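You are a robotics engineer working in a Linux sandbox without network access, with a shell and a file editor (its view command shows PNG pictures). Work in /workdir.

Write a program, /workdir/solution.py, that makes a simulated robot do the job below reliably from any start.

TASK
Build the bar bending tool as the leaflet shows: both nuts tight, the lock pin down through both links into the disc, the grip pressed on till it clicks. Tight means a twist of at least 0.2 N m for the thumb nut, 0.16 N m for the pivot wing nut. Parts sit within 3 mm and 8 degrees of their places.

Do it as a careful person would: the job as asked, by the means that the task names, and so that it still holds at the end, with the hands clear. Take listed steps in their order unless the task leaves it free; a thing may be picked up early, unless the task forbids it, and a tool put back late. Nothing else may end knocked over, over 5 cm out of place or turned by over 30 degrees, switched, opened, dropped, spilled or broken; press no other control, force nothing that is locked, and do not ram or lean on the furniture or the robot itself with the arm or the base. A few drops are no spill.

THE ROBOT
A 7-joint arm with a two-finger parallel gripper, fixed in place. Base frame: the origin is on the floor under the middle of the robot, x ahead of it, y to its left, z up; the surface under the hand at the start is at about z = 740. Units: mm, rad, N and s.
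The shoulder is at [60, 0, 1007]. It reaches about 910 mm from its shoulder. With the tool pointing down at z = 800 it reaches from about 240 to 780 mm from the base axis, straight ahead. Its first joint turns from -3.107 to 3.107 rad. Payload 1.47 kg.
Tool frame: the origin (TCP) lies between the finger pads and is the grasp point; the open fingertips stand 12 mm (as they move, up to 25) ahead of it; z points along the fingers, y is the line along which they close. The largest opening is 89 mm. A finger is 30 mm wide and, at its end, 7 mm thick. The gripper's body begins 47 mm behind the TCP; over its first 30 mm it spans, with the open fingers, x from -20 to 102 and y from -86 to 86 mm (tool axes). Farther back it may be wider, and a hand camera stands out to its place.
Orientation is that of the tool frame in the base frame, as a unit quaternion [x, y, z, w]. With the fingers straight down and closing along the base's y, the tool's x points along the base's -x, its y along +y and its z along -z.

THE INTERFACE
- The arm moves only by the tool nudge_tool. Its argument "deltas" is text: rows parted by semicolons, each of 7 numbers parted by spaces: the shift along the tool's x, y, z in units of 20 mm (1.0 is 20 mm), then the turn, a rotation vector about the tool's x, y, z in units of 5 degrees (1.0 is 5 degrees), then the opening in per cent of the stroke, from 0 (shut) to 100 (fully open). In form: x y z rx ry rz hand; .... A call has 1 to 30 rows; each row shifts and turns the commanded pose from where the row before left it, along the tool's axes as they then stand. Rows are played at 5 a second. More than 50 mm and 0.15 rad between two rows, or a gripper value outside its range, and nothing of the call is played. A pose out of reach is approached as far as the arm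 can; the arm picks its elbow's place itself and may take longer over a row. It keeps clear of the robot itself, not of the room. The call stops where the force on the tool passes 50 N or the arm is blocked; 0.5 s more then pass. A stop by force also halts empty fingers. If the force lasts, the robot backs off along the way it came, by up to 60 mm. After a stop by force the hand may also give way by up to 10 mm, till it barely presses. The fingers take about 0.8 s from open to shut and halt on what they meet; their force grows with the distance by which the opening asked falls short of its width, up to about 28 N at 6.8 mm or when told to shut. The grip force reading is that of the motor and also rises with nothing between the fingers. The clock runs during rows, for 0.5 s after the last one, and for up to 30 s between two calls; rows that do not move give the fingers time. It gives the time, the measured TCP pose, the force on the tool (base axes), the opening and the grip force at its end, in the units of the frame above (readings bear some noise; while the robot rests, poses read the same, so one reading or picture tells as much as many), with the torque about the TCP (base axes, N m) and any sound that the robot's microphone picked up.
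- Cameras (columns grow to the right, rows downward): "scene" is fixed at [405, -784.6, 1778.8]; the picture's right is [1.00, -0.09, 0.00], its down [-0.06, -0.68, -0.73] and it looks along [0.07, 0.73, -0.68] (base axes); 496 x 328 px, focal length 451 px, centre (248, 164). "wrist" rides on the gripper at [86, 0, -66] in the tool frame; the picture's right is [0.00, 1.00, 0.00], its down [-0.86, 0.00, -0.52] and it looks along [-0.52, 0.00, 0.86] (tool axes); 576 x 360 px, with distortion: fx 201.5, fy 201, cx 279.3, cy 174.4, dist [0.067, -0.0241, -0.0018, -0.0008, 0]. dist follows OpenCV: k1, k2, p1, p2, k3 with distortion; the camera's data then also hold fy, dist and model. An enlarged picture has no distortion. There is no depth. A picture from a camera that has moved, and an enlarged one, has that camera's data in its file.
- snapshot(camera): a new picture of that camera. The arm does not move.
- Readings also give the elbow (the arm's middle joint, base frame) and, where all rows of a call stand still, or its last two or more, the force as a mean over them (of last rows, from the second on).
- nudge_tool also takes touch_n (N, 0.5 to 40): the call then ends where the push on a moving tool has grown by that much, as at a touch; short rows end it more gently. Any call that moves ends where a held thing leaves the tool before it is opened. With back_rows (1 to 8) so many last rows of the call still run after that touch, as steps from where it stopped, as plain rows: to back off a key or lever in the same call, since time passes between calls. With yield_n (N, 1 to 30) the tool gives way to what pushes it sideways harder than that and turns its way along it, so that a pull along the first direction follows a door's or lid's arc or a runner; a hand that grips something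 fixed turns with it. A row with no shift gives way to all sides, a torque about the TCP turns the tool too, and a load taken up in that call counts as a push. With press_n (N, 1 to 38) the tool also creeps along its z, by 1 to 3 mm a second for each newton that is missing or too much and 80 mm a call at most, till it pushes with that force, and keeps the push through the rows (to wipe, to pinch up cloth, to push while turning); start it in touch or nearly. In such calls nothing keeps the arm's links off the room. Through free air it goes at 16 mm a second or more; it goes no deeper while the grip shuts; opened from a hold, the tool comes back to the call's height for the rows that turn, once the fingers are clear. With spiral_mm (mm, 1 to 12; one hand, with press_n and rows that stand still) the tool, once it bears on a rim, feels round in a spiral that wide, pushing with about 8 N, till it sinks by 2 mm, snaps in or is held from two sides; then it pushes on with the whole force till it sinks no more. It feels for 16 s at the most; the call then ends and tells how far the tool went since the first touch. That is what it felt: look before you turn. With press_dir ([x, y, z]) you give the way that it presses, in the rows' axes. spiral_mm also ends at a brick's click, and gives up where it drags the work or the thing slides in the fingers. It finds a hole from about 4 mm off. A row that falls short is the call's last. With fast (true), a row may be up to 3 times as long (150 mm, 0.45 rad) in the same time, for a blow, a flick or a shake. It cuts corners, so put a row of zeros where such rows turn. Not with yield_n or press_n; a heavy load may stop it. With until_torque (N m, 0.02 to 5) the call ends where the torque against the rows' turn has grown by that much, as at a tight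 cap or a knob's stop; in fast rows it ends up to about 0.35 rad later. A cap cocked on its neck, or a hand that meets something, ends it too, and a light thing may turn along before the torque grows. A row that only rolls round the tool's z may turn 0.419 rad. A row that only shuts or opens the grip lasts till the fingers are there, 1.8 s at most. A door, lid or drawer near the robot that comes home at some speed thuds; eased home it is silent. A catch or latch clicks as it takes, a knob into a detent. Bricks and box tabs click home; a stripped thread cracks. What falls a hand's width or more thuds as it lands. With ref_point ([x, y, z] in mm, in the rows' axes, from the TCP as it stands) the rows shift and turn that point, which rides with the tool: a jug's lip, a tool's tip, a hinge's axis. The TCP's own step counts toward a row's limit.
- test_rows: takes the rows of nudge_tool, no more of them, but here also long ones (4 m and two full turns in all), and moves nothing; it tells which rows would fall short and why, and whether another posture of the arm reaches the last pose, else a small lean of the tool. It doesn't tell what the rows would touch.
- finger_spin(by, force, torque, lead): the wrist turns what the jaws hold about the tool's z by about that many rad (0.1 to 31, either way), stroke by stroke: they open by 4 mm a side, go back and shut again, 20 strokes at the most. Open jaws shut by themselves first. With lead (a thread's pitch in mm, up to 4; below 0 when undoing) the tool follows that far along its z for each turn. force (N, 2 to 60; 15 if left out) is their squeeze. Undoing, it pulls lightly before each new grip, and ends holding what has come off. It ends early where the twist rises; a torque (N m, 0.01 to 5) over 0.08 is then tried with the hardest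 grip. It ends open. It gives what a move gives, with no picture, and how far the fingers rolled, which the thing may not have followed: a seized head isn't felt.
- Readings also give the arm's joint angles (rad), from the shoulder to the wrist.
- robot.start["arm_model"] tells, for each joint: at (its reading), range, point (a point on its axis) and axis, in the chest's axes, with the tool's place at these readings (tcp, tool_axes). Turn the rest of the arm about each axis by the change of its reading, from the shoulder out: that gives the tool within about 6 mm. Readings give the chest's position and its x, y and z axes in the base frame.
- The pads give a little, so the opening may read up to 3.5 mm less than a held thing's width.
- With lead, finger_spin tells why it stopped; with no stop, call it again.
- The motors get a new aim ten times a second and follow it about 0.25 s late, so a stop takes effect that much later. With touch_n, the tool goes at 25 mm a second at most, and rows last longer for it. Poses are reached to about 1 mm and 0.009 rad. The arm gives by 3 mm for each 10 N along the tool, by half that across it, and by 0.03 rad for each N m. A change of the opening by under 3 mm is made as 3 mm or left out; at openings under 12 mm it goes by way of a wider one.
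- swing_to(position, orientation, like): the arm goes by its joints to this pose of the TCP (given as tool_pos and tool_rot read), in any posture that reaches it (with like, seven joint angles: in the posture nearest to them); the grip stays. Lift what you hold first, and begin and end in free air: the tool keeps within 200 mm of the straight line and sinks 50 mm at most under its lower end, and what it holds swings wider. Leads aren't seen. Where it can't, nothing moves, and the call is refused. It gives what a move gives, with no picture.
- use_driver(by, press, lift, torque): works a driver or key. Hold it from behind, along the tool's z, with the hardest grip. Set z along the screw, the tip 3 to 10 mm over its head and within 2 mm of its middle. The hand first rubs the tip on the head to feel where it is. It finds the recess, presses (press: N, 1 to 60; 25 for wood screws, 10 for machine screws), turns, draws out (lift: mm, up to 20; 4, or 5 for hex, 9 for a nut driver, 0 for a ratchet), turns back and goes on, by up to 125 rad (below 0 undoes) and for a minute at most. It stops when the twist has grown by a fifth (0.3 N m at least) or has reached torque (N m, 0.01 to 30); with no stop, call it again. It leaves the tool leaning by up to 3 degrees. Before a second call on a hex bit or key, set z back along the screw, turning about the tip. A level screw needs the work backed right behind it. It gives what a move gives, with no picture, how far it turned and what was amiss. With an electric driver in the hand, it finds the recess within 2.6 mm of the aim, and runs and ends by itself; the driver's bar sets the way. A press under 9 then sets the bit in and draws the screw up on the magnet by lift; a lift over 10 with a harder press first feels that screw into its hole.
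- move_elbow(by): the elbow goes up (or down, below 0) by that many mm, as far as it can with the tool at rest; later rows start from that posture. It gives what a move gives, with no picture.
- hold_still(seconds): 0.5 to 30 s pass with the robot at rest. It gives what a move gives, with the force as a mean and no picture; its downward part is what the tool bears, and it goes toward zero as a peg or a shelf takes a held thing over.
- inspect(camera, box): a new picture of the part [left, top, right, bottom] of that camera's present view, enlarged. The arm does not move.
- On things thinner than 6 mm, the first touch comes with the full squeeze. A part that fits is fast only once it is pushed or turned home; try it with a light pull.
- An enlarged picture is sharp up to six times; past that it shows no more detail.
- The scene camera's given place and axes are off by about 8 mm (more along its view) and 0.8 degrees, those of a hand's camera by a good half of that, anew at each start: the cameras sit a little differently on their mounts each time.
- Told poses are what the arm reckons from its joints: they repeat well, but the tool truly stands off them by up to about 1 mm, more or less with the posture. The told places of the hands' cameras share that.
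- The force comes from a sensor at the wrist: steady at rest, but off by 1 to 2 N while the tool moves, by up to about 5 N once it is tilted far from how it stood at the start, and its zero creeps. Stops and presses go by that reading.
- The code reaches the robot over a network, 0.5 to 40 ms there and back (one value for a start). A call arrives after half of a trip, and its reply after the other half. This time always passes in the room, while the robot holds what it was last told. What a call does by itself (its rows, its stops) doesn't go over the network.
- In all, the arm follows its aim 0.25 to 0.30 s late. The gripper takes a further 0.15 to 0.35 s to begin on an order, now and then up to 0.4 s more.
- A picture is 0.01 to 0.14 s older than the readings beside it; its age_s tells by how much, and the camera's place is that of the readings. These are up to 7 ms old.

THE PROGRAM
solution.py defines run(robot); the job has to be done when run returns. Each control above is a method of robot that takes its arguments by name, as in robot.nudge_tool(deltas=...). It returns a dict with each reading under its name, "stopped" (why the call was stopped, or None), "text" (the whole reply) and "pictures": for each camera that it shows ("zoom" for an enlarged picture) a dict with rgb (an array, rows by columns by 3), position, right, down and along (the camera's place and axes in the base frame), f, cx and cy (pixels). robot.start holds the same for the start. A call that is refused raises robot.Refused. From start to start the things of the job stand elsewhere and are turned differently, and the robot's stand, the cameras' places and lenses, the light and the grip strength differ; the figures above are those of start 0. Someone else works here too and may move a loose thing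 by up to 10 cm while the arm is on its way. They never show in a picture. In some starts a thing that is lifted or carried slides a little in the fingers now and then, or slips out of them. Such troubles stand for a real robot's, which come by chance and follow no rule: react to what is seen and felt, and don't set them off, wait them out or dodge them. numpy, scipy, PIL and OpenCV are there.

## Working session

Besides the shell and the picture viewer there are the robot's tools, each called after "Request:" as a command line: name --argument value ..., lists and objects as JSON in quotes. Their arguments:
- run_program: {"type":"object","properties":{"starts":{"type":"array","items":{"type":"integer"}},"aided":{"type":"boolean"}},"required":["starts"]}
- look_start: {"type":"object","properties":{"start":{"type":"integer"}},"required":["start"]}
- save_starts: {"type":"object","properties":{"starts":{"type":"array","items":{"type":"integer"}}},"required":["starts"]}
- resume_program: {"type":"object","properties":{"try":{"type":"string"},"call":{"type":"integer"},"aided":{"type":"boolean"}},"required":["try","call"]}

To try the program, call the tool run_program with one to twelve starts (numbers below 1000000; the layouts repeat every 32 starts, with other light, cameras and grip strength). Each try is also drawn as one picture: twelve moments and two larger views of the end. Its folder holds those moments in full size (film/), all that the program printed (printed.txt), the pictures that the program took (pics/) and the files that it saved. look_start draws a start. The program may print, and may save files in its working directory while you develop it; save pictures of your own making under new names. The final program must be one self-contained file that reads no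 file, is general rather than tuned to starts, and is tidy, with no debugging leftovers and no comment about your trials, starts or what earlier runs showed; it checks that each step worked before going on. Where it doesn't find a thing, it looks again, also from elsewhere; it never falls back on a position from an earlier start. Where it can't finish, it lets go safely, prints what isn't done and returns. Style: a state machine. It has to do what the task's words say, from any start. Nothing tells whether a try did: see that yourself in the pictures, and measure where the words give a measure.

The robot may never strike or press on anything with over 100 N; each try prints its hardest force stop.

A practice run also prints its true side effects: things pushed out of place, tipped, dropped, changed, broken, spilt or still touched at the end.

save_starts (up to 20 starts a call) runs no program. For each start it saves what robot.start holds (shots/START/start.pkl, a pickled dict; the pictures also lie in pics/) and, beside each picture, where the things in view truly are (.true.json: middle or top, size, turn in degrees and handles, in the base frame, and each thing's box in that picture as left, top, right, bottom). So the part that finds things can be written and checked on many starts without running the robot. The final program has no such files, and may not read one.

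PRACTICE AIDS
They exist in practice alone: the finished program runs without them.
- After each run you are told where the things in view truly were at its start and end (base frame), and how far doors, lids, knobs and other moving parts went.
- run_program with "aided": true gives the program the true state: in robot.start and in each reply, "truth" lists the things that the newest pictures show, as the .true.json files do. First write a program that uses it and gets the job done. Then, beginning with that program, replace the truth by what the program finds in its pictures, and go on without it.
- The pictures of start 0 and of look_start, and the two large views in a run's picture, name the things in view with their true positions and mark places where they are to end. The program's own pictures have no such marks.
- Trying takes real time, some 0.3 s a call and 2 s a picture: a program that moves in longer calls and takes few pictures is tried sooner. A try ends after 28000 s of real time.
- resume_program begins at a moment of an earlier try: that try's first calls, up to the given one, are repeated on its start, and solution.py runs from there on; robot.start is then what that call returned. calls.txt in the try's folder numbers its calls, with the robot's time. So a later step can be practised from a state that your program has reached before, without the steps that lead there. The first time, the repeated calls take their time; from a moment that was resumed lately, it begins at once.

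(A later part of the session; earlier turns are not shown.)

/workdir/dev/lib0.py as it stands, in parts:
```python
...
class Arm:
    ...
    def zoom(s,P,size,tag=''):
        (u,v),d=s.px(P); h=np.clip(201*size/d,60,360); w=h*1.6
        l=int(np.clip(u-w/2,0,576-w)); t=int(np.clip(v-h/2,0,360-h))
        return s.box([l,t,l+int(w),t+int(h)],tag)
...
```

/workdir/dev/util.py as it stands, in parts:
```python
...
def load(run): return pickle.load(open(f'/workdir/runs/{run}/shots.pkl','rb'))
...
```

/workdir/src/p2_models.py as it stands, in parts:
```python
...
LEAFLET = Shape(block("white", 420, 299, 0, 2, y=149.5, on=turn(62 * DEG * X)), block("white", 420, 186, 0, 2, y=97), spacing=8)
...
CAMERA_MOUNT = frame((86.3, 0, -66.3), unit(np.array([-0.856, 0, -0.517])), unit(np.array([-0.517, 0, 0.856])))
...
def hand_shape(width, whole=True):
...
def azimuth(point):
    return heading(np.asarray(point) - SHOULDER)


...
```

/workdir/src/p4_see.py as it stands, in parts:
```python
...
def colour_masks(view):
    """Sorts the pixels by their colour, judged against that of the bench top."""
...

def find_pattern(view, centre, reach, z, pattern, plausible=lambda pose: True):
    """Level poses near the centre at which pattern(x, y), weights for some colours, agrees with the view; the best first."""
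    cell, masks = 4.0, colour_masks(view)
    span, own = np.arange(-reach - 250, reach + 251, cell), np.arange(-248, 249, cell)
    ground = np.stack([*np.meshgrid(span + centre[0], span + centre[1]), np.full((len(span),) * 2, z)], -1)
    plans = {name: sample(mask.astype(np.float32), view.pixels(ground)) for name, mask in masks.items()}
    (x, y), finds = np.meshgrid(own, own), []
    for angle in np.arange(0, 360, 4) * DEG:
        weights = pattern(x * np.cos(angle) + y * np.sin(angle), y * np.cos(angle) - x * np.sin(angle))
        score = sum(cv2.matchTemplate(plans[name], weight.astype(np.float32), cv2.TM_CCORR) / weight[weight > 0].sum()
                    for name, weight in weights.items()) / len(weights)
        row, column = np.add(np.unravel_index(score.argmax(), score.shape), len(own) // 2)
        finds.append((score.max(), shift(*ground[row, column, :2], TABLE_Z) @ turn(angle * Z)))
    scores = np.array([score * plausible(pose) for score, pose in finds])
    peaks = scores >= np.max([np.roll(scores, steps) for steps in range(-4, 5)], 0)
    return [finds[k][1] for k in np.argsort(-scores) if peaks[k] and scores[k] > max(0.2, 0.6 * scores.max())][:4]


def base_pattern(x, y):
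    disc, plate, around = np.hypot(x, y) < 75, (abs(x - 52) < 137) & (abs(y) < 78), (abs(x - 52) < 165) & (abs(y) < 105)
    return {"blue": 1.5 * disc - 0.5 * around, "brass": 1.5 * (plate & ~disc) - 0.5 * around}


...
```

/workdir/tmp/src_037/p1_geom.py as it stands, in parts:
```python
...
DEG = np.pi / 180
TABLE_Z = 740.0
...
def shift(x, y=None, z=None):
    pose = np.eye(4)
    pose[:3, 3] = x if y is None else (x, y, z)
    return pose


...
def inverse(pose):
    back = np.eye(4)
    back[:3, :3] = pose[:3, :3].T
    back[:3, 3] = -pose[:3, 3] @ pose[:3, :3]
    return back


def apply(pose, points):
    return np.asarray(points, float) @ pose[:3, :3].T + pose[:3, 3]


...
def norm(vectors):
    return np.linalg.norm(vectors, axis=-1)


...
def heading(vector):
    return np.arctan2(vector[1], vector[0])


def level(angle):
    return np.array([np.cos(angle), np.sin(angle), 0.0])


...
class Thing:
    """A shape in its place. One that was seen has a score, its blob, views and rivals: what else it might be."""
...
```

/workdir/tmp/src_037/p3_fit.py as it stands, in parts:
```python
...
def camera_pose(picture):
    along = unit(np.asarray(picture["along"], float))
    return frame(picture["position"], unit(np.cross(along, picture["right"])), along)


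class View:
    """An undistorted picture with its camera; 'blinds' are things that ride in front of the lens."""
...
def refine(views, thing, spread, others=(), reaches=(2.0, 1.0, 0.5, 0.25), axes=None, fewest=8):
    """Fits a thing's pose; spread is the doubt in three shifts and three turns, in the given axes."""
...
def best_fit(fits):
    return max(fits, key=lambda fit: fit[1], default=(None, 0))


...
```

View /workdir/runs/039_start28/film.png

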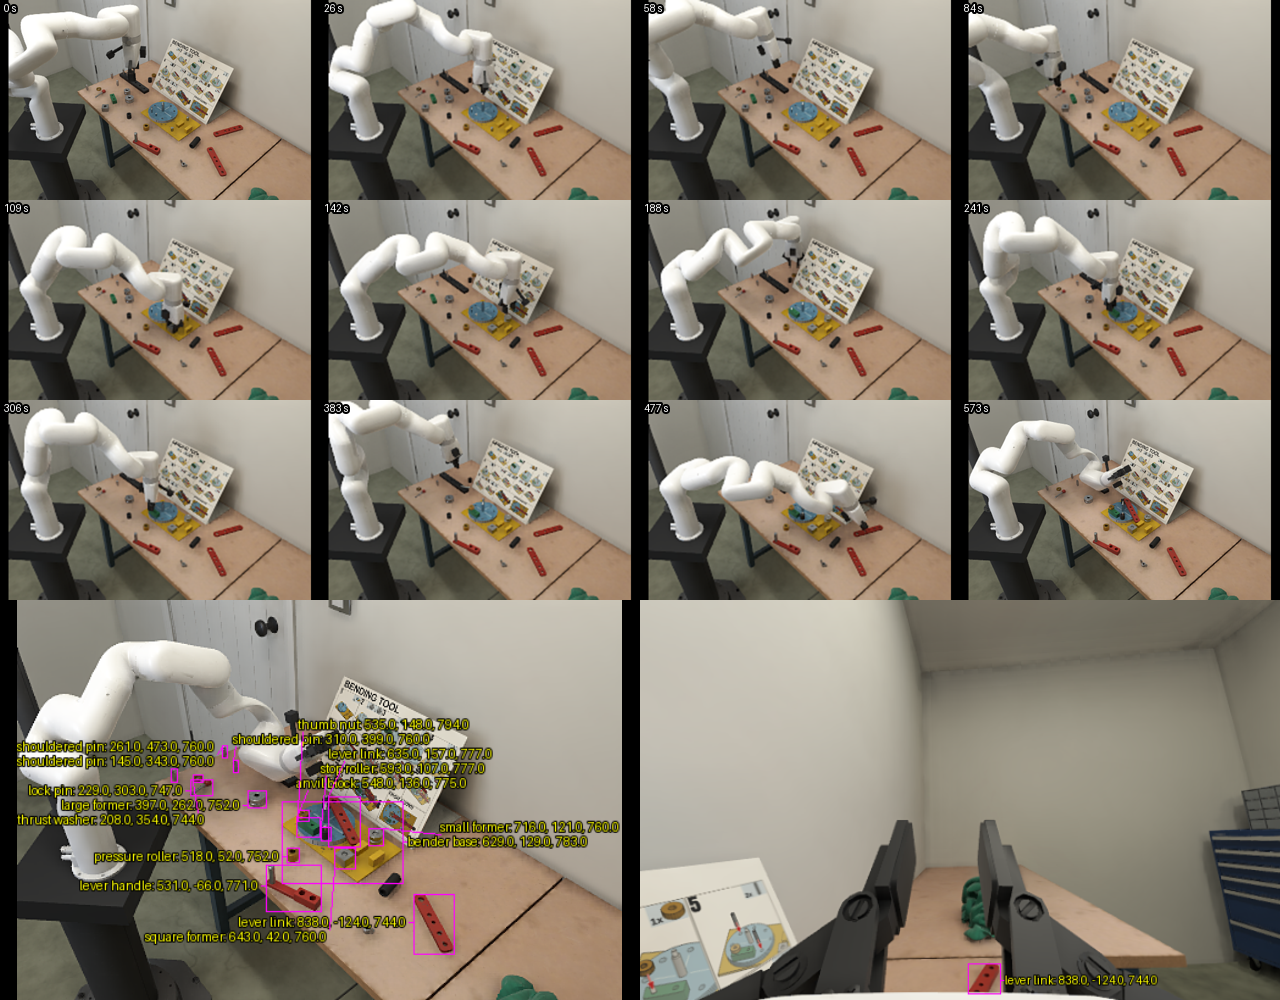

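View /workdir/runs/039_start24/film.png

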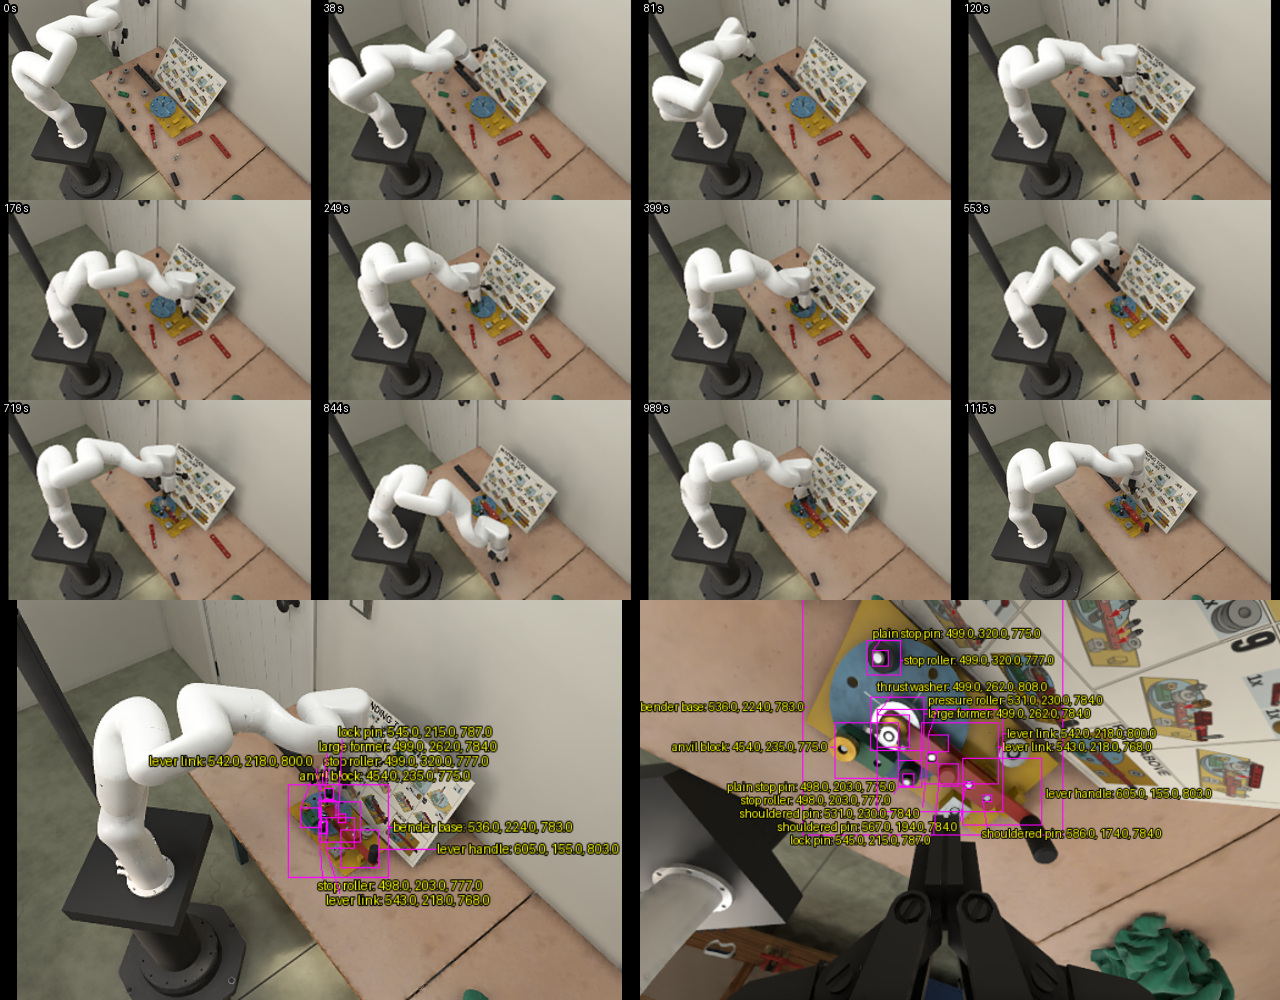

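```bash
cd /workdir && cmp solution.py tmp/final_v2.py; head -24 runs/039_start24/calls.txt | tr '\n' ';'; ls runs/039_start24/pics | head -20 | tr '\n' ' '; echo; tail -75 runs/039_start28/calls.txt | tr '\n' ';'; ls runs/039_start28/pics | tail -4; cat dev/show2.py; cat dev/off.py | head -40
```

```text
1 1.7 s nudge_tool;2 3.1 s nudge_tool;3 7.7 s nudge_tool;4 7.7 s inspect;5 9.0 s nudge_tool;6 9.8 s nudge_tool;7 9.8 s snapshot;8 11.5 s nudge_tool;9 11.5 s inspect;10 11.8 s inspect;11 13.8 s nudge_tool;12 13.8 s inspect;13 16.1 s nudge_tool;14 16.1 s inspect;15 17.7 s nudge_tool;16 17.7 s inspect;17 19.2 s nudge_tool;18 19.2 s inspect;19 23.6 s nudge_tool;20 23.6 s inspect;21 30.4 s nudge_tool;22 31.9 s nudge_tool;23 31.9 s inspect;24 37.9 s nudge_tool;000_scene.json 000_scene.png 000_wrist.json 000_wrist.png 005_zoom.json 005_zoom.png 008_scene.json 008_scene.png 010_zoom.json 010_zoom.png 011_zoom.json 011_zoom.png 013_zoom.json 013_zoom.png 016_zoom.json 016_zoom.png 018_zoom.json 018_zoom.png 020_zoom.json 020_zoom.png 
270 445.1 s nudge_tool;271 446.0 s move_elbow;272 446.0 s inspect;273 449.6 s nudge_tool;274 450.9 s nudge_tool;275 452.6 s nudge_tool;276 452.6 s inspect;277 459.1 s nudge_tool;278 460.0 s nudge_tool;279 460.0 s inspect;280 460.1 s inspect;281 460.9 s nudge_tool;282 464.8 s nudge_tool;283 465.9 s nudge_tool;284 468.1 s nudge_tool;285 468.1 s inspect;286 473.9 s nudge_tool;287 473.9 s inspect;288 477.3 s nudge_tool;289 477.3 s inspect;290 480.9 s nudge_tool;291 482.2 s nudge_tool;292 484.0 s nudge_tool;293 484.0 s inspect;294 487.9 s nudge_tool;295 490.3 s nudge_tool;296 493.0 s nudge_tool;297 493.0 s inspect;298 495.4 s nudge_tool;299 495.5 s inspect;300 497.3 s nudge_tool;301 497.3 s inspect;302 497.4 s inspect;303 500.8 s nudge_tool;304 500.8 s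 inspect;305 507.2 s nudge_tool;306 507.2 s inspect;307 513.0 s nudge_tool;308 513.1 s inspect;309 516.6 s nudge_tool;310 518.0 s nudge_tool;311 519.7 s nudge_tool;312 519.7 s inspect;313 526.7 s nudge_tool;314 528.5 s move_elbow;315 529.5 s nudge_tool;316 529.5 s inspect;317 531.6 s inspect;318 535.0 s nudge_tool;319 536.7 s nudge_tool;320 539.5 s nudge_tool;321 540.4 s nudge_tool;322 540.4 s inspect;323 542.2 s inspect;324 546.2 s nudge_tool;325 547.5 s nudge_tool;326 550.8 s nudge_tool;327 551.8 s nudge_tool;328 552.6 s nudge_tool;329 553.5 s nudge_tool;330 556.1 s nudge_tool;331 557.1 s nudge_tool;332 557.8 s nudge_tool;333 558.7 s nudge_tool;334 559.5 s nudge_tool;335 562.0 s nudge_tool;336 563.0 s nudge_tool;337 563.7 s nudge_tool;338 564.7 s nudge_tool;339 565.4 s nudge_tool;340 568.0 s nudge_tool;341 568.9 s nudge_tool;342 570.1 s nudge_tool;343 572.2 s nudge_tool;344 573.2 s nudge_tool;364_zoom.json
364_zoom.png
365_zoom.json
365_zoom.png
"""show2.py run:n,n run:n ... -> tmp/a.png (3 per row)"""
exec(open('/workdir/dev/off.py').read())
ims=[]
for a in sys.argv[1:]:
    run,ns=a.split(':'); start,log,pics=loadrun(run)
    for n in ns.split(','):
        im=cv2.resize(rgb(pics[int(n)]),(384,240),interpolation=cv2.INTER_AREA); cv2.putText(im,run[-2:]+':'+n,(4,16),0,.5,(255,255,0),1); ims.append(im)
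while len(ims)%3 and len(ims)>3: ims.append(0*ims[0])
cv2.imwrite('/workdir/tmp/a.png',np.vstack([np.hstack(ims[i:i+3]) for i in range(0,len(ims),3)])[...,::-1])
"""offline helpers"""
import pickle, glob, sys, json, numpy as np, cv2, time
sys.path.insert(0,'/workdir/dev')
from util import sheet
for f in sorted(glob.glob('/workdir/src/p*.py')): exec(compile(open(f).read(),f,'exec'),globals())
np.set_printoptions(precision=2,suppress=True,linewidth=200)
def dbg(*a): print(*[f'{x:.2f}' if isinstance(x,(float,np.floating)) else x for x in a])
def loadrun(run):
    d=glob.glob(f'/workdir/runs/{run}')[0]
    start,log=pickle.load(open(d+'/log.pkl','rb'))
    pics=[None]; last=start
    files=sorted([f for f in glob.glob(d+'/pics/*.png') if not f.split('/')[-1].startswith('000_')],key=lambda f:int(f.split('/')[-1].split('_')[0]))
    files=files[len(files)-sum(len(r['pictures']) for _,_,r in log if not isinstance(r,str)):]
    for i,(name,k,r) in enumerate(log):
        if isinstance(r,str): continue
        if 'tool_pos' in r: last=r
        for cam,p in r['pictures'].items():
            p=dict(p); p['file']=files[len(pics)-1]; p['last']=last; p['call']=i+1; p['truth']=r.get('truth'); p['camera']=k.get('camera')
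            pics.append(p)
    return start,log,pics
def rgb(p): return cv2.imread(p['file'])[...,::-1].copy()
def toolpose(r): return shift(r['tool_pos'])@turn(Rotation.from_quat(r['tool_rot']).as_rotvec())
def view(p,corr=np.eye(4)):
    r=p['last']
    v=View({**p,'rgb':rgb(p)},corr,[Thing('fingers',hand_shape(round(r['width']),False),toolpose(r))]); v.tool=toolpose(r)
    return v
def overlay(v,things,others=(),up=1,im=None,col=(0,255,0)):
    im=cv2.resize(v.rgb,None,fx=up,fy=up,interpolation=cv2.INTER_CUBIC) if im is None else im
    for t in things:
        tr=Trace(v,t,[o for o in others if o is not t])
        for u in tr.pixels(t.pose)*up:
            x,y=int(u[0]),int(u[1])
            if 0<=x<im.shape[1] and 0<=y<im.shape[0]: im[y,x]=col
    return im
PAL={'red':(255,0,0),'brass':(255,200,0),'green':(0,200,0),'blue':(0,80,255),'black':(0,0,0),'steel':(255,255,255)}
def paint(v):
    m=colour_masks(v); im=v.rgb.copy()
    for k,c in PAL.items(): im[m[k]]=c
    return im
def loadworld(run):
```

```bash
cd /workdir && cat > dev/show3.py <<'E'
import sys,cv2,glob,numpy as np
ims=[]
for a in sys.argv[1:]:
    run,ns=a.split(':')
    fs=sorted(glob.glob(f'/workdir/runs/{run}/pics/*zoom.png'),key=lambda f:int(f.split('/')[-1].split('_')[0]))
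    calls=[l.split() for l in open(f'/workdir/runs/{run}/calls.txt') if 'inspect' in l]
    for n in ns.split(','):
        k=[c[0] for c in calls].index(n)
        im=cv2.resize(cv2.imread(fs[k]),(432,270),interpolation=cv2.INTER_AREA); cv2.putText(im,run[-2:]+':'+n+' '+fs[k].split('/')[-1][:3],(4,16),0,.5,(0,255,255),1); ims.append(im)
while len(ims)%3 and len(ims)>3: ims.append(0*ims[0])
cv2.imwrite('/workdir/tmp/a.png',np.vstack([np.hstack(ims[i:i+3]) for i in range(0,len(ims),3)]))
E
sed -n 24,34p runs/039_start24/calls.txt | tr '\n' ';'; python3 dev/show3.py 039_start24:4,9,23 039_start28:289,293,299,306,308,312,316,317,322
```

```text
24 37.9 s nudge_tool;25 37.9 s inspect;26 39.2 s nudge_tool;27 39.9 s nudge_tool;28 41.8 s nudge_tool;29 41.8 s inspect;30 42.2 s inspect;31 44.4 s nudge_tool;32 44.4 s inspect;33 46.8 s nudge_tool;34 46.8 s inspect;
```

View /workdir/tmp/a.png

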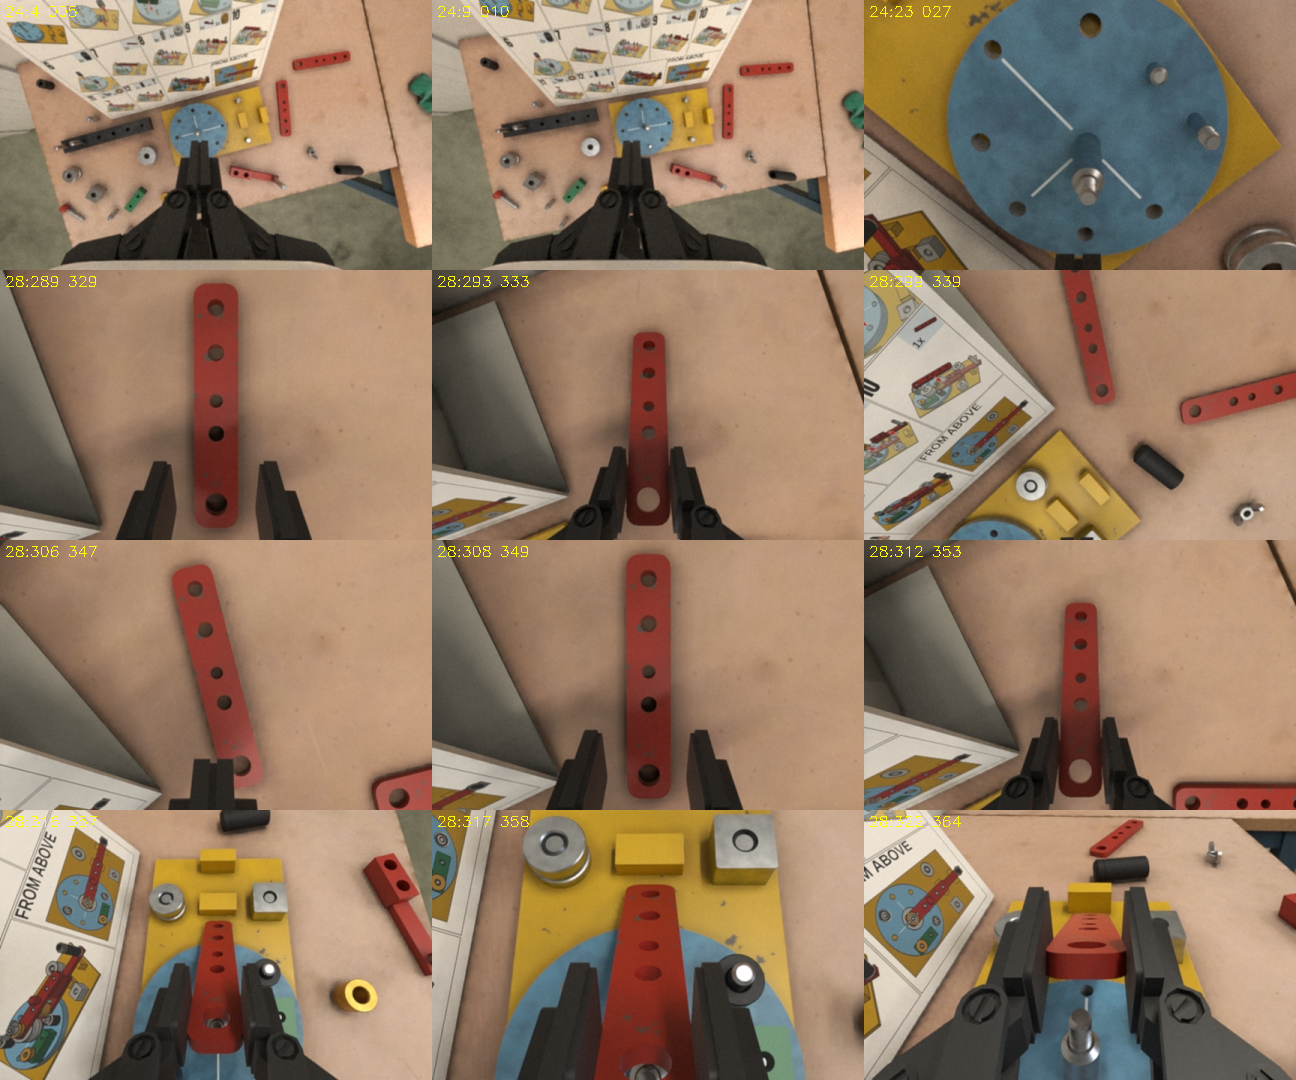

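```bash
cd /workdir && sed -n 34,62p runs/039_start24/calls.txt | tr '\n' ';'; echo; ls runs/039_start24/pics | grep png | head -30 | tr '\n' ' '; cat > tmp/lf.py <<'E'
exec(open('/workdir/dev/off.py').read())
def pic(f):
    p=json.load(open(f[:-4]+'.json')); p['rgb']=cv2.imread(f)[...,::-1].copy(); return p
def mkview(f):
    p=pic(f); tool=camera_pose(p)@inverse(CAMERA_MOUNT)
    return View(p,np.eye(4),[Thing('fingers',hand_shape(0,False),tool)])
def near_of(run):
    return find_pattern(View(pic(f'/workdir/runs/{run}/pics/000_scene.png')),(400,0),700,TABLE_Z+16,base_pattern)[0][:3,3]
def locate(view,near,verbose=True):
    def behind_base(pose):
        x, y, _ = apply(inverse(pose), near)
        return abs(x) < 260 and -320 < y < 0 and pose[:3, 1] @ level(azimuth(pose[:3, 3])) > 0.6
    poses=find_pattern(view,near,400,TABLE_Z,leaflet_pattern,behind_base)
    out=[]
    for pose in poses:
        fits=[refine([view],Thing('l',LEAFLET,pose@shift(a,0,0)),(10,10,8,0,0,10/LEAFLET.radius),(),(8,5,3,2),fewest=60) for a in range(-60,61,15)]
        t,s=best_fit(fits); out.append((t,s))
        if verbose: print('   ',pose[:2,3],round(heading(pose[:3,0])/DEG),'->',t.pose[:3,3],round(heading(t.pose[:3,0])/DEG,1),round(s,2))
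    return best_fit(out)
if __name__=='__main__':
    run=sys.argv[1]; near=near_of(run); print(near)
    for f in sorted(glob.glob(f'/workdir/runs/{run}/pics/0[0-7]*zoom.png')):
        v=mkview(f)
        if v.focal<400: print(f[-12:],v.focal,v.size,v.eye); locate(v,near)
E
python3 tmp/lf.py 039_start24
```

```text
34 46.8 s inspect;35 48.4 s nudge_tool;36 48.4 s inspect;37 49.9 s nudge_tool;38 49.9 s inspect;39 54.3 s nudge_tool;40 54.3 s inspect;41 60.9 s nudge_tool;42 62.4 s nudge_tool;43 62.4 s inspect;44 68.2 s nudge_tool;45 68.2 s inspect;46 68.6 s inspect;47 73.0 s nudge_tool;48 73.0 s inspect;49 73.1 s inspect;50 73.1 s inspect;51 73.5 s inspect;52 76.9 s nudge_tool;53 76.9 s inspect;54 76.9 s inspect;55 77.0 s inspect;56 77.1 s inspect;57 77.1 s inspect;58 78.0 s inspect;59 80.6 s nudge_tool;60 80.6 s inspect;61 80.7 s inspect;62 81.1 s inspect;
000_scene.png 000_wrist.png 005_zoom.png 008_scene.png 010_zoom.png 011_zoom.png 013_zoom.png 016_zoom.png 018_zoom.png 020_zoom.png 023_zoom.png 027_zoom.png 030_zoom.png 034_zoom.png 035_zoom.png 038_zoom.png 040_zoom.png 042_zoom.png 045_zoom.png 047_zoom.png 051_zoom.png 054_zoom.png 055_zoom.png 057_zoom.png 058_zoom.png 059_zoom.png 060_zoom.png 063_zoom.png 064_zoom.png 065_zoom.png [494. 250. 740.]
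005_zoom.png 191.7 [576 358] [ 532.2  272.3 1150.1]
    [732. 368.] -44 -> [677.29 412.26 744.63] -42.8 0.42
010_zoom.png 191.7 [576 358] [ 491.7  313.  1149.2]
    [656. 328.] -44 -> [651.65 345.22 725.26] -45.5 0.6
011_zoom.png 191.7 [576 358] [ 491.8  312.8 1149.3]
    [656. 328.] -44 -> [651.68 345.21 725.23] -45.5 0.6
013_zoom.png 191.7 [576 358] [ 494.5  250.1 1080. ]
    [552. 356.] -44 -> [560.45 351.89 735.95] -45.1 0.97
030_zoom.png 191.7 [576 358] [ 491.4  313.  1149.7]
    [752. 348.] -44 -> [687.8  395.98 740.46] -45.2 0.5
034_zoom.png 191.7 [576 358] [ 540.9  214.4 1149.5]
    [640. 356.] -44 -> [639.64 369.51 726.56] -45.7 0.6
035_zoom.png 191.7 [576 358] [ 540.8  214.6 1149.4]
    [640. 356.] -44 -> [639.59 369.32 726.65] -45.7 0.61
038_zoom.png 191.7 [576 358] [ 493.7  249.6 1080. ]
    [556. 352.] -44 -> [560.75 350.5  737.73] -45.2 0.96
054_zoom.png 191.7 [576 358] [ 541.2  215.  1149.4]
    [636. 356.] -44 -> [639.43 368.87 725.34] -45.7 0.59
055_zoom.png 191.7 [576 358] [ 541.2  214.9 1149.3]
    [640. 356.] -44 -> [639.47 369.42 726.83] -45.8 0.6
057_zoom.png 395.0 [576 358] [ 452.4  685.3 1080.6]
063_zoom.png 395.0 [576 358] [ 323.   560.5 1080. ]
    [400. 416.] -44 -> [417.92 401.28 739.29] -44.8 0.59
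    [396. 436.] -16 -> [442.32 426.69 740.47] -17.6 0.31
071_zoom.png 397.1 [576 358] [ 200.6  442.  1080.3]
    [360. 464.] -44 -> [316.84 505.68 740.  ] -44.0 0.0
    [300. 364.] -24 -> [311.87 360.78 740.15] -24.6 0.33
079_zoom.png 397.1 [576 358] [ 367.   269.8 1080.8]
```

```bash
cd /workdir && python3 - <<'E'
import glob,re
import numpy as np
rows=[]
for f in sorted(glob.glob('runs/03[0-6]*/trace.txt')):
    cur=None; st=None
    for l in open(f):
        if l.startswith('== '): st=l.split(); 
        if l.startswith('plan ') and 'link' in st:
            m=re.findall(r'-?\d+\.?\d*',l)
            if len(m)>=7:
                m=list(map(float,m)); cur=[f.split('/')[1],l.split()[1],round(m[1]+m[4]*(4-m[3])/m[6]),round(np.degrees(np.arcsin(m[4]))),[]]; rows.append(cur)
            else: rows.append([f.split('/')[1],'DRAG',999,0,[]]); cur=None
        elif l.startswith('plan '): cur=None
        if cur and l.startswith('in hand ') and 'first' not in l:
            m=list(map(float,re.findall(r'-?\d+\.?\d*',l))); cur[4].append(m[5])
        if cur and l.startswith('!!'): cur[4].append(l[3:40])
print(len(rows))
for r in rows:
    if abs(r[2]-63)>24: print(r)
E
```

```text
126
['030_start33', 'DRAG', 999, 0, []]
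['030_start46', 'True', 112, 30, [-0.43, 0.02]]
['031_start37', 'True', 20, 15, [0.09, 0.39]]
['031_start38', 'True', 105, 0, [0.21, -4.02]]
['031_start38', 'DRAG', 999, 0, []]
['031_start38', 'DRAG', 999, 0, []]
['031_start38', 'DRAG', 999, 0, []]
['031_start38', 'DRAG', 999, 0, []]
['031_start48', 'DRAG', 999, 0, []]
['033_start32', 'True', 91, 0, [0.01, -3.74]]
['033_start44', 'True', 91, 0, [0.12, 0.18]]
['033_start44', 'DRAG', 999, 0, []]
['033_start44', 'DRAG', 999, 0, []]
['033_start79', 'True', 116, 0, [0.11, 'ALIGN there is no clear way for the h', 0.35]]
['033_start80', 'DRAG', 999, 0, []]
['035_start65', 'DRAG', 999, 0, []]
['035_start69', 'True', 20, 15, [0.12, 0.12]]
['035_start70', 'True', 105, 0, [0.12, -0.06]]
['035_start70', 'DRAG', 999, 0, []]
['035_start70', 'DRAG', 999, 0, []]
['035_start70', 'DRAG', 999, 0, []]
['035_start76', 'True', 91, 0, [0.26, -0.06]]
['035_start76', 'DRAG', 999, 0, []]
['035_start76', 'DRAG', 999, 0, []]
['035_start78', 'True', 112, 30, [-0.2, -0.1]]
['035_start79', 'True', 116, 0, [0.07, 'ALIGN there is no clear way for the h', 0.26]]
['036_start102', 'True', 105, 0, [0.24, -0.11]]
['036_start102', 'DRAG', 999, 0, []]
['036_start102', 'DRAG', 999, 0, []]
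['036_start102', 'DRAG', 999, 0, []]
['036_start111', 'True', 116, 0, [0.14, 'ALIGN there is no clear way for the h', -0.03]]
['036_start96', 'True', 91, 0, [0.05, 0.18]]
['036_start98', 'True', 20, 15, [0.07, 0.01]]
```

```bash
cd /workdir && for n in leaflet rack base; do echo $n; grep -h "^locate $n" runs/03[0-7]*/trace.txt | awk '{printf "%.1f\n",$4-0.049}' | sort | uniq -c | tr '\n' ';'; echo; done; grep "^locate leaflet" runs/03[0-7]*/trace.txt | awk '$4<0.8' | head -20; grep "^locate rack" runs/03[0-7]*/trace.txt | awk '$4<0.6' | head; cat > tmp/lf2.py <<'E'
import sys; sys.argv=['x']
src=open('/workdir/tmp/lf.py').read().split("if __name__")[0]; exec(src)
v=mkview('/workdir/runs/039_start24/pics/005_zoom.png'); m=colour_masks(v)
im=v.rgb.copy(); im2=np.zeros_like(im); im2[...,0]=255*m['bench']; im2[...,2]=255*m['white']
cv2.imwrite('/workdir/tmp/a.png',np.hstack([im,im2])[...,::-1])
E
python3 tmp/lf2.py; nproc
```

```text
leaflet
      2 0.7;     52 0.8;     77 0.9;
rack
     13 0.6;     41 0.7;     77 0.8;
base
     12 0.4;      2 0.5;      1 0.6;     17 0.7;     39 0.8;
runs/030_start48/trace.txt:locate leaflet 1 0.78
runs/030_start48/trace.txt:locate leaflet 1 0.78
2
```

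View /workdir/tmp/a.png

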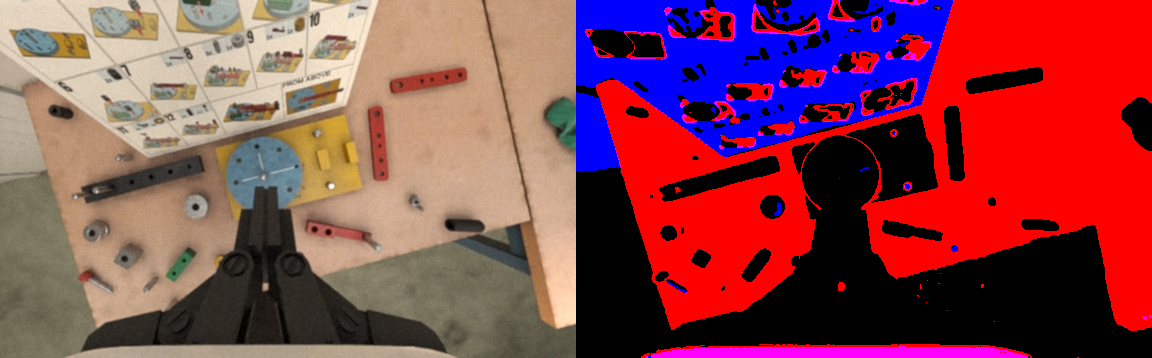

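```bash
cd /workdir && grep "^locate base" runs/03[0-7]*/trace.txt | awk '$4<0.7' | cut -d: -f1 | uniq -c; cat > tmp/lf3.py <<'E'
import sys; part=int(sys.argv[1])
src=open('/workdir/tmp/lf.py').read().split("if __name__")[0]; exec(src)
old=leaflet_pattern
def new(x, y):
    sheet, around = (abs(x) < 212) & (abs(y - 20) < 20), (abs(x) < 245) & (abs(y + 10) < 30)
    before = (abs(x) < 245) & (abs(y + 80) < 40)
    return {"white": 1.0 * sheet - (around & ~sheet) - before, "bench": 1.0 * (around & ~sheet) - sheet}
seen=set(); jobs=[]
for d in sorted(glob.glob('/workdir/runs/0[23]*_start*'))[::-1]:
    st=int(d.split('start')[-1].split('_')[0])
    if st in seen or not glob.glob(d+'/pics/000_scene.png'): continue
    seen.add(st); jobs.append(d)
for d in jobs[part::2]:
    run=d.split('/')[-1]; near=near_of(run); out=[]
    fs=[f for f in sorted(glob.glob(d+'/pics/0[0-5]?_zoom.png')) if json.load(open(f[:-4]+'.json'))['f']<200]
    for f in (fs if run=='039_start24' else fs[:1]):
        v=mkview(f); r=[]
        for leaflet_pattern in (old,new):
            t,s=locate(v,near,False); r.append(round(s,2))
        out.append(r)
    print(run,out,flush=True)
E
(OMP_NUM_THREADS=1 timeout 550 python3 tmp/lf3.py 0 > tmp/l0.txt 2>&1 &) ; OMP_NUM_THREADS=1 timeout 550 python3 tmp/lf3.py 1 > tmp/l1.txt 2>&1; sleep 15; cat tmp/l0.txt tmp/l1.txt | sed 's/_start/:/' | tr '\n' ' '
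```

```text
      1 runs/030_start40/trace.txt
      1 runs/030_start45/trace.txt
      1 runs/030_start46/trace.txt
     12 runs/030_start48/trace.txt
039:31 [[0.91, 0.91]] 039:29 [[0.89, 0.89]] 039:27 [[0.89, 0.89]] 039:25 [[0.92, 0.92]] 039:23 [[0.93, 0.93]] 039:21 [[0.88, 0.88]] 038:110 [[0.9, 0.9]] 038:101 [[0.87, 0.87]] 037:7 [[0.93, 0.93]] 037:14 [[0.94, 0.94]] 037:1 [[0.86, 0.86]] 036:96 [[0.91, 0.85]] 036:83 [[0.85, 0.85]] 036:81 [[0.88, 0.88]] 036:109 [[0.93, 0.93]] 036:103 [[0.89, 0.89]] 036:100 [[0.9, 0.9]] 035:78 [[0.84, 0.84]] 035:76 [[0.91, 0.91]] 035:73 [[0.93, 0.93]] 035:70 [[0.86, 0.86]] 035:67 [[0.91, 0.91]] 035:52 [[0.84, 0.84]] 033:80 [[0.85, 0.85]] 033:71 [[0.85, 0.85]] 033:66 [[0.9, 0.9]] 033:51 [[0.92, 0.92]] 039:30 [[0.91, 0.91]] 039:28 [[0.92, 0.92]] 039:26 [[0.89, 0.89]] 039:24 [[0.42, 0.86], [0.6, 0.86], [0.6, 0.85], [0.97, 0.97], [0.5, 0.53], [0.6, 0.89], [0.61, 0.89], [0.96, 0.96], [0.59, 0.89], [0.6, 0.89]] 039:22 [[0.88, 0.88]] 038:97 [[0.91, 0.91]] Traceback (most recent call last):   File "/workdir/tmp/lf3.py", line 14, in <module>     run=d.split('/')[-1]; near=near_of(run); out=[]                                ~~~~~~~^^^^^   File "<string>", line 8, in near_of IndexError: list index out of range 
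```

Request:
save_starts --starts '[104,200,201,202,203,204,205,206,207,208,209,210,211,212,213,214,215,216,217,218]'

```text
shots/104: start.pkl, pics/000_scene.true.json, pics/000_wrist.true.json
shots/200: start.pkl, pics/000_scene.true.json, pics/000_wrist.true.json
shots/201: start.pkl, pics/000_scene.true.json, pics/000_wrist.true.json
shots/202: start.pkl, pics/000_scene.true.json, pics/000_wrist.true.json
shots/203: start.pkl, pics/000_scene.true.json, pics/000_wrist.true.json
shots/204: start.pkl, pics/000_scene.true.json, pics/000_wrist.true.json
shots/205: start.pkl, pics/000_scene.true.json, pics/000_wrist.true.json
shots/206: start.pkl, pics/000_scene.true.json, pics/000_wrist.true.json
shots/207: start.pkl, pics/000_scene.true.json, pics/000_wrist.true.json
shots/208: start.pkl, pics/000_scene.true.json, pics/000_wrist.true.json
shots/209: start.pkl, pics/000_scene.true.json, pics/000_wrist.true.json
shots/210: start.pkl, pics/000_scene.true.json, pics/000_wrist.true.json
shots/211: start.pkl, pics/000_scene.true.json, pics/000_wrist.true.json
shots/212: start.pkl, pics/000_scene.true.json, pics/000_wrist.true.json
shots/213: start.pkl, pics/000_scene.true.json, pics/000_wrist.true.json
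shots/214: start.pkl, pics/000_scene.true.json, pics/000_wrist.true.json
shots/215: start.pkl, pics/000_scene.true.json, pics/000_wrist.true.json
shots/216: start.pkl, pics/000_scene.true.json, pics/000_wrist.true.json
shots/217: start.pkl, pics/000_scene.true.json, pics/000_wrist.true.json
shots/218: start.pkl, pics/000_scene.true.json, pics/000_wrist.true.json
```

Request:
save_starts --starts '[219,220,221,222,223,224,225,226,227,228,229,230,231,232,264,296,328,248,280,312]'

```text
shots/219: start.pkl, pics/000_scene.true.json, pics/000_wrist.true.json
shots/220: start.pkl, pics/000_scene.true.json, pics/000_wrist.true.json
shots/221: start.pkl, pics/000_scene.true.json, pics/000_wrist.true.json
shots/222: start.pkl, pics/000_scene.true.json, pics/000_wrist.true.json
shots/223: start.pkl, pics/000_scene.true.json, pics/000_wrist.true.json
shots/224: start.pkl, pics/000_scene.true.json, pics/000_wrist.true.json
shots/225: start.pkl, pics/000_scene.true.json, pics/000_wrist.true.json
shots/226: start.pkl, pics/000_scene.true.json, pics/000_wrist.true.json
shots/227: start.pkl, pics/000_scene.true.json, pics/000_wrist.true.json
shots/228: start.pkl, pics/000_scene.true.json, pics/000_wrist.true.json
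shots/229: start.pkl, pics/000_scene.true.json, pics/000_wrist.true.json
shots/230: start.pkl, pics/000_scene.true.json, pics/000_wrist.true.json
shots/231: start.pkl, pics/000_scene.true.json, pics/000_wrist.true.json
shots/232: start.pkl, pics/000_scene.true.json, pics/000_wrist.true.json
shots/264: start.pkl, pics/000_scene.true.json, pics/000_wrist.true.json
shots/296: start.pkl, pics/000_scene.true.json, pics/000_wrist.true.json
shots/328: start.pkl, pics/000_scene.true.json, pics/000_wrist.true.json
shots/248: start.pkl, pics/000_scene.true.json, pics/000_wrist.true.json
shots/280: start.pkl, pics/000_scene.true.json, pics/000_wrist.true.json
shots/312: start.pkl, pics/000_scene.true.json, pics/000_wrist.true.json
```

```bash
cd /workdir && ls shots | wc -l && ls shots/104 shots/104/pics && python3 -c "
import cv2,numpy as np
a=cv2.imread('runs/038_start104/pics/000_scene.png'); b=cv2.imread('runs/038_start104/pics/000_wrist.png')
cv2.imwrite('tmp/a.png',np.hstack([cv2.resize(a,(544,360)),b]))"; head -c 400 shots/104/pics/*scene.true.json
```

```text
72
shots/104:
pics
start.pkl

shots/104/pics:
000_scene.json
000_scene.png
000_scene.true.json
000_wrist.json
000_wrist.png
000_wrist.true.json
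{"time_s": 0.0, "things": [{"name": "bender base", "centre": [519.0, 154.0, 783.0], "size": [275.0, 156.0, 85.0], "yaw": -128.0, "tilt": 0, "foot_top_z": [740.0, 825.0], "box": [238, 132, 297, 171]}, {"name": "anvil block", "centre": [214.0, 438.0, 751.0], "size": [64.0, 24.0, 22.0], "yaw": 111.0, "tilt": 0, "foot_top_z": [740.0, 762.0], "box": [200, 221, 218, 234]}, {"name": "plain stop pin", "ce
```

View /workdir/tmp/a.png

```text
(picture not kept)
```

```bash
cd /workdir && cat > tmp/lf4.py <<'E'
import sys
src=open('/workdir/tmp/lf.py').read().split("if __name__")[0]; exec(src)
s=open('/workdir/src/p4_see.py').read()
s=s[s.index('def find_pattern'):s.index('def base_pattern')].replace('return [finds[k][1]','return [finds[k]').replace('max(0.2, ','max(0.0, '); exec(s)
for d in sorted(glob.glob('/workdir/shots/*'),key=lambda d:int(d.split('/')[-1]))[int(sys.argv[1])::2]:
    th=[t for c in('scene','wrist') for t in json.load(open(d+f'/pics/000_{c}.true.json'))['things'] if t['name']=='bender base']
    out=[]
    for c in ('scene','wrist'):
        f=find_pattern(View(pic(d+f'/pics/000_{c}.png')),(400,0),700,TABLE_Z+16,base_pattern)
        out.append(f"{f[0][0]:.2f}/{norm(f[0][1][:2,3]-(np.array(th[0]['centre'])-52.5*level(th[0]['yaw']*DEG))[:2]):.0f}" if f and th else '-')
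    print(d.split('/')[-1]+':',*out,end='; ',flush=True)
E
(OMP_NUM_THREADS=1 timeout 500 python3 tmp/lf4.py 0 > tmp/l0.txt 2>&1 &) ; OMP_NUM_THREADS=1 timeout 500 python3 tmp/lf4.py 1 > tmp/l1.txt 2>&1; sleep 8; cat tmp/l0.txt tmp/l1.txt
```

```text
0: 0.41/14 0.81/3; 2: 0.72/6 0.62/25; 4: 0.68/9 0.80/3; 6: 0.73/27 0.60/8; 8: 0.80/9 0.56/6; 10: 0.40/13 0.74/8; 64: 0.64/17 0.78/19; 66: 0.74/23 0.33/6; 68: 0.24/11 0.81/6; 70: 0.76/16 0.61/5; 72: 0.75/13 0.80/4; 74: 0.79/7 0.72/5; 76: 0.40/16 0.78/8; 78: 0.78/21 0.81/12; 80: 0.68/9 0.65/8; 82: 0.41/6 0.72/11; 104: 0.08/44 0.80/3; 201: 0.77/9 0.76/3; 203: 0.73/15 0.78/15; 205: 0.80/6 0.84/6; 207: 0.41/13 0.81/8; 209: 0.41/7 0.82/7; 211: 0.38/33 0.78/10; 213: 0.79/11 0.77/8; 215: 0.40/16 0.75/6; 217: 0.72/25 0.71/15; 219: 0.40/8 0.69/11; 221: 0.78/12 0.66/20; 223: 0.76/6 0.80/2; 225: 0.38/13 0.74/4; 227: 0.73/28 0.82/8; 229: 0.74/26 0.39/6; 231: 0.42/13 0.37/9; 248: 0.69/5 0.82/2; 280: 0.74/25 0.75/10; 312: 0.54/18 0.79/9; 1: 0.38/20 0.80/3; 3: 0.76/21 0.36/20; 5: 0.75/16 0.78/4; 7: 0.41/34 0.69/3; 9: 0.70/26 0.81/1; 11: 0.81/12 0.80/3; 65: 0.73/10 0.74/9; 67: 0.74/4 0.81/12; 69: 0.38/4 0.39/3; 71: 0.77/22 0.81/7; 73: 0.78/8 0.82/8; 75: 0.60/18 0.77/5; 77: 0.69/3 0.73/15; 79: 0.73/17 0.78/11; 81: 0.75/9 0.51/8; 83: 0.39/21 0.40/4; 200: 0.76/27 0.44/15; 202: 0.40/19 0.77/10; 204: 0.64/18 0.80/4; 206: 0.65/10 0.81/5; 208: 0.74/15 0.70/12; 210: 0.40/4 0.81/11; 212: 0.76/6 0.72/5; 214: 0.66/51 0.80/7; 216: 0.72/27 0.73/16; 218: 0.40/8 0.81/2; 220: 0.80/5 0.58/7; 222: 0.40/8 0.22/6; 224: 0.71/40 0.70/18; 226: 0.71/22 0.82/9; 228: 0.39/20 0.79/6; 230: 0.41/52 0.77/9; 232: 0.52/10 0.43/3; 264: 0.35/11 0.79/3; 296: 0.72/11 0.79/4; 328: 0.42/18 0.58/2; 
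```

```bash
cd /workdir && n=$(grep -n "^locate base" runs/030_start48/trace.txt | sed -n 2p | cut -d: -f1); sed -n "$((n-28)),$((n+14))p" runs/030_start48/trace.txt | grep -v "^   [0-9]" | cut -c1-150; grep -h "^base " runs/03[56]*/trace.txt | awk '{printf "%.1f\n",$2-0.049}' | sort | uniq -c | tr '\n' ';'; cat dev/x5*
```

```text
      2 0.4;     22 0.5;    140 0.6;    522 0.7;     42 0.8;
# injected drops
import random as _rnd
_travel=Arm.travel
def _tr(self,pose,room,held=None):
    if not hasattr(self,'rng'): self.rng=_rnd.Random(int(self.pose[0,3]*10)+_SEED)
    if held is not None and self.rng.random()<_P:
        path=room.route(self.aim,pose,self.width,held); k=max(1,int(len(path)*self.rng.uniform(0.35,1.0)))
        self.play(path[:k]); w=self.width
        self.opening=w+14; self.play((path[k:k+3] or [self.aim])); self.wait(2); self.set_opening(0)
        raise Setback('INJECTED drop')
    _travel(self,pose,room,held)
Arm.travel=_tr
_P=0.3; _SEED=1sed: invalid option -- '4'
Usage: sed [OPTION]... {script-only-if-no-other-script} [input-file]...

  -n, --quiet, --silent
                 suppress automatic printing of pattern space
      --debug
                 annotate program execution
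  -e script, --expression=script
                 add the script to the commands to be executed
  -f script-file, --file=script-file
                 add the contents of script-file to the commands to be executed
  --follow-symlinks
                 follow symlinks when processing in place
  -i[SUFFIX], --in-place[=SUFFIX]
                 edit files in place (makes backup if SUFFIX supplied)
  -l N, --line-length=N
                 specify the desired line-wrap length for the 'l' command
  --posix
                 disable all GNU extensions.
  -E, -r, --regexp-extended
                 use extended regular expressions in the script
                 (for portability use POSIX -E).
  -s, --separate
                 consider files as separate rather than as a single,
                 continuous long stream.
      --sandbox
                 operate in sandbox mode (disable e/r/w commands).
  -u, --unbuffered
                 load minimal amounts of data from the input files and flush
                 the output buffers more often
  -z, --null-data
                 separate lines by NUL characters
      --help     display this help and exit
      --version  output version information and exit

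If no -e, --expression, -f, or --file option is given, then the first
non-option argument is taken as the sed script to interpret.  All
remaining arguments are names of input files; if no input files are
specified, then the standard input is read.

GNU sed home page: <https://www.gnu.org/software/sed/>.
General help using GNU software: <https://www.gnu.org/gethelp/>.
```

```bash
cd /workdir && grep -v "^   [0-9]" runs/030_start48/trace.txt | cut -c1-100 | head -8; grep "^locate" runs/031_start48/trace.txt; for r in 031 032 033 034 035 036 037; do grep -h "^locate leaflet" runs/${r}_*/trace.txt | awk '{print $4}' | sort | head -1; done | tr '\n' ' '
```

```text
== SET_UP 0 square former @0
locate leaflet 1 0.84
locate rack 4 0.76
locate base 1 0.46
!! SET_UP the base was not found
== RECOVER 0 square former @7
== SET_UP 0 square former @8
locate leaflet 1 0.86
locate leaflet 1 0.89
locate rack 4 0.84
locate base 1 0.85
locate leaflet 1 0.90
locate rack 4 0.85
0.88 0.80 0.84 0.85 0.86 grep: runs/032_*/trace.txt: No such file or directory
```

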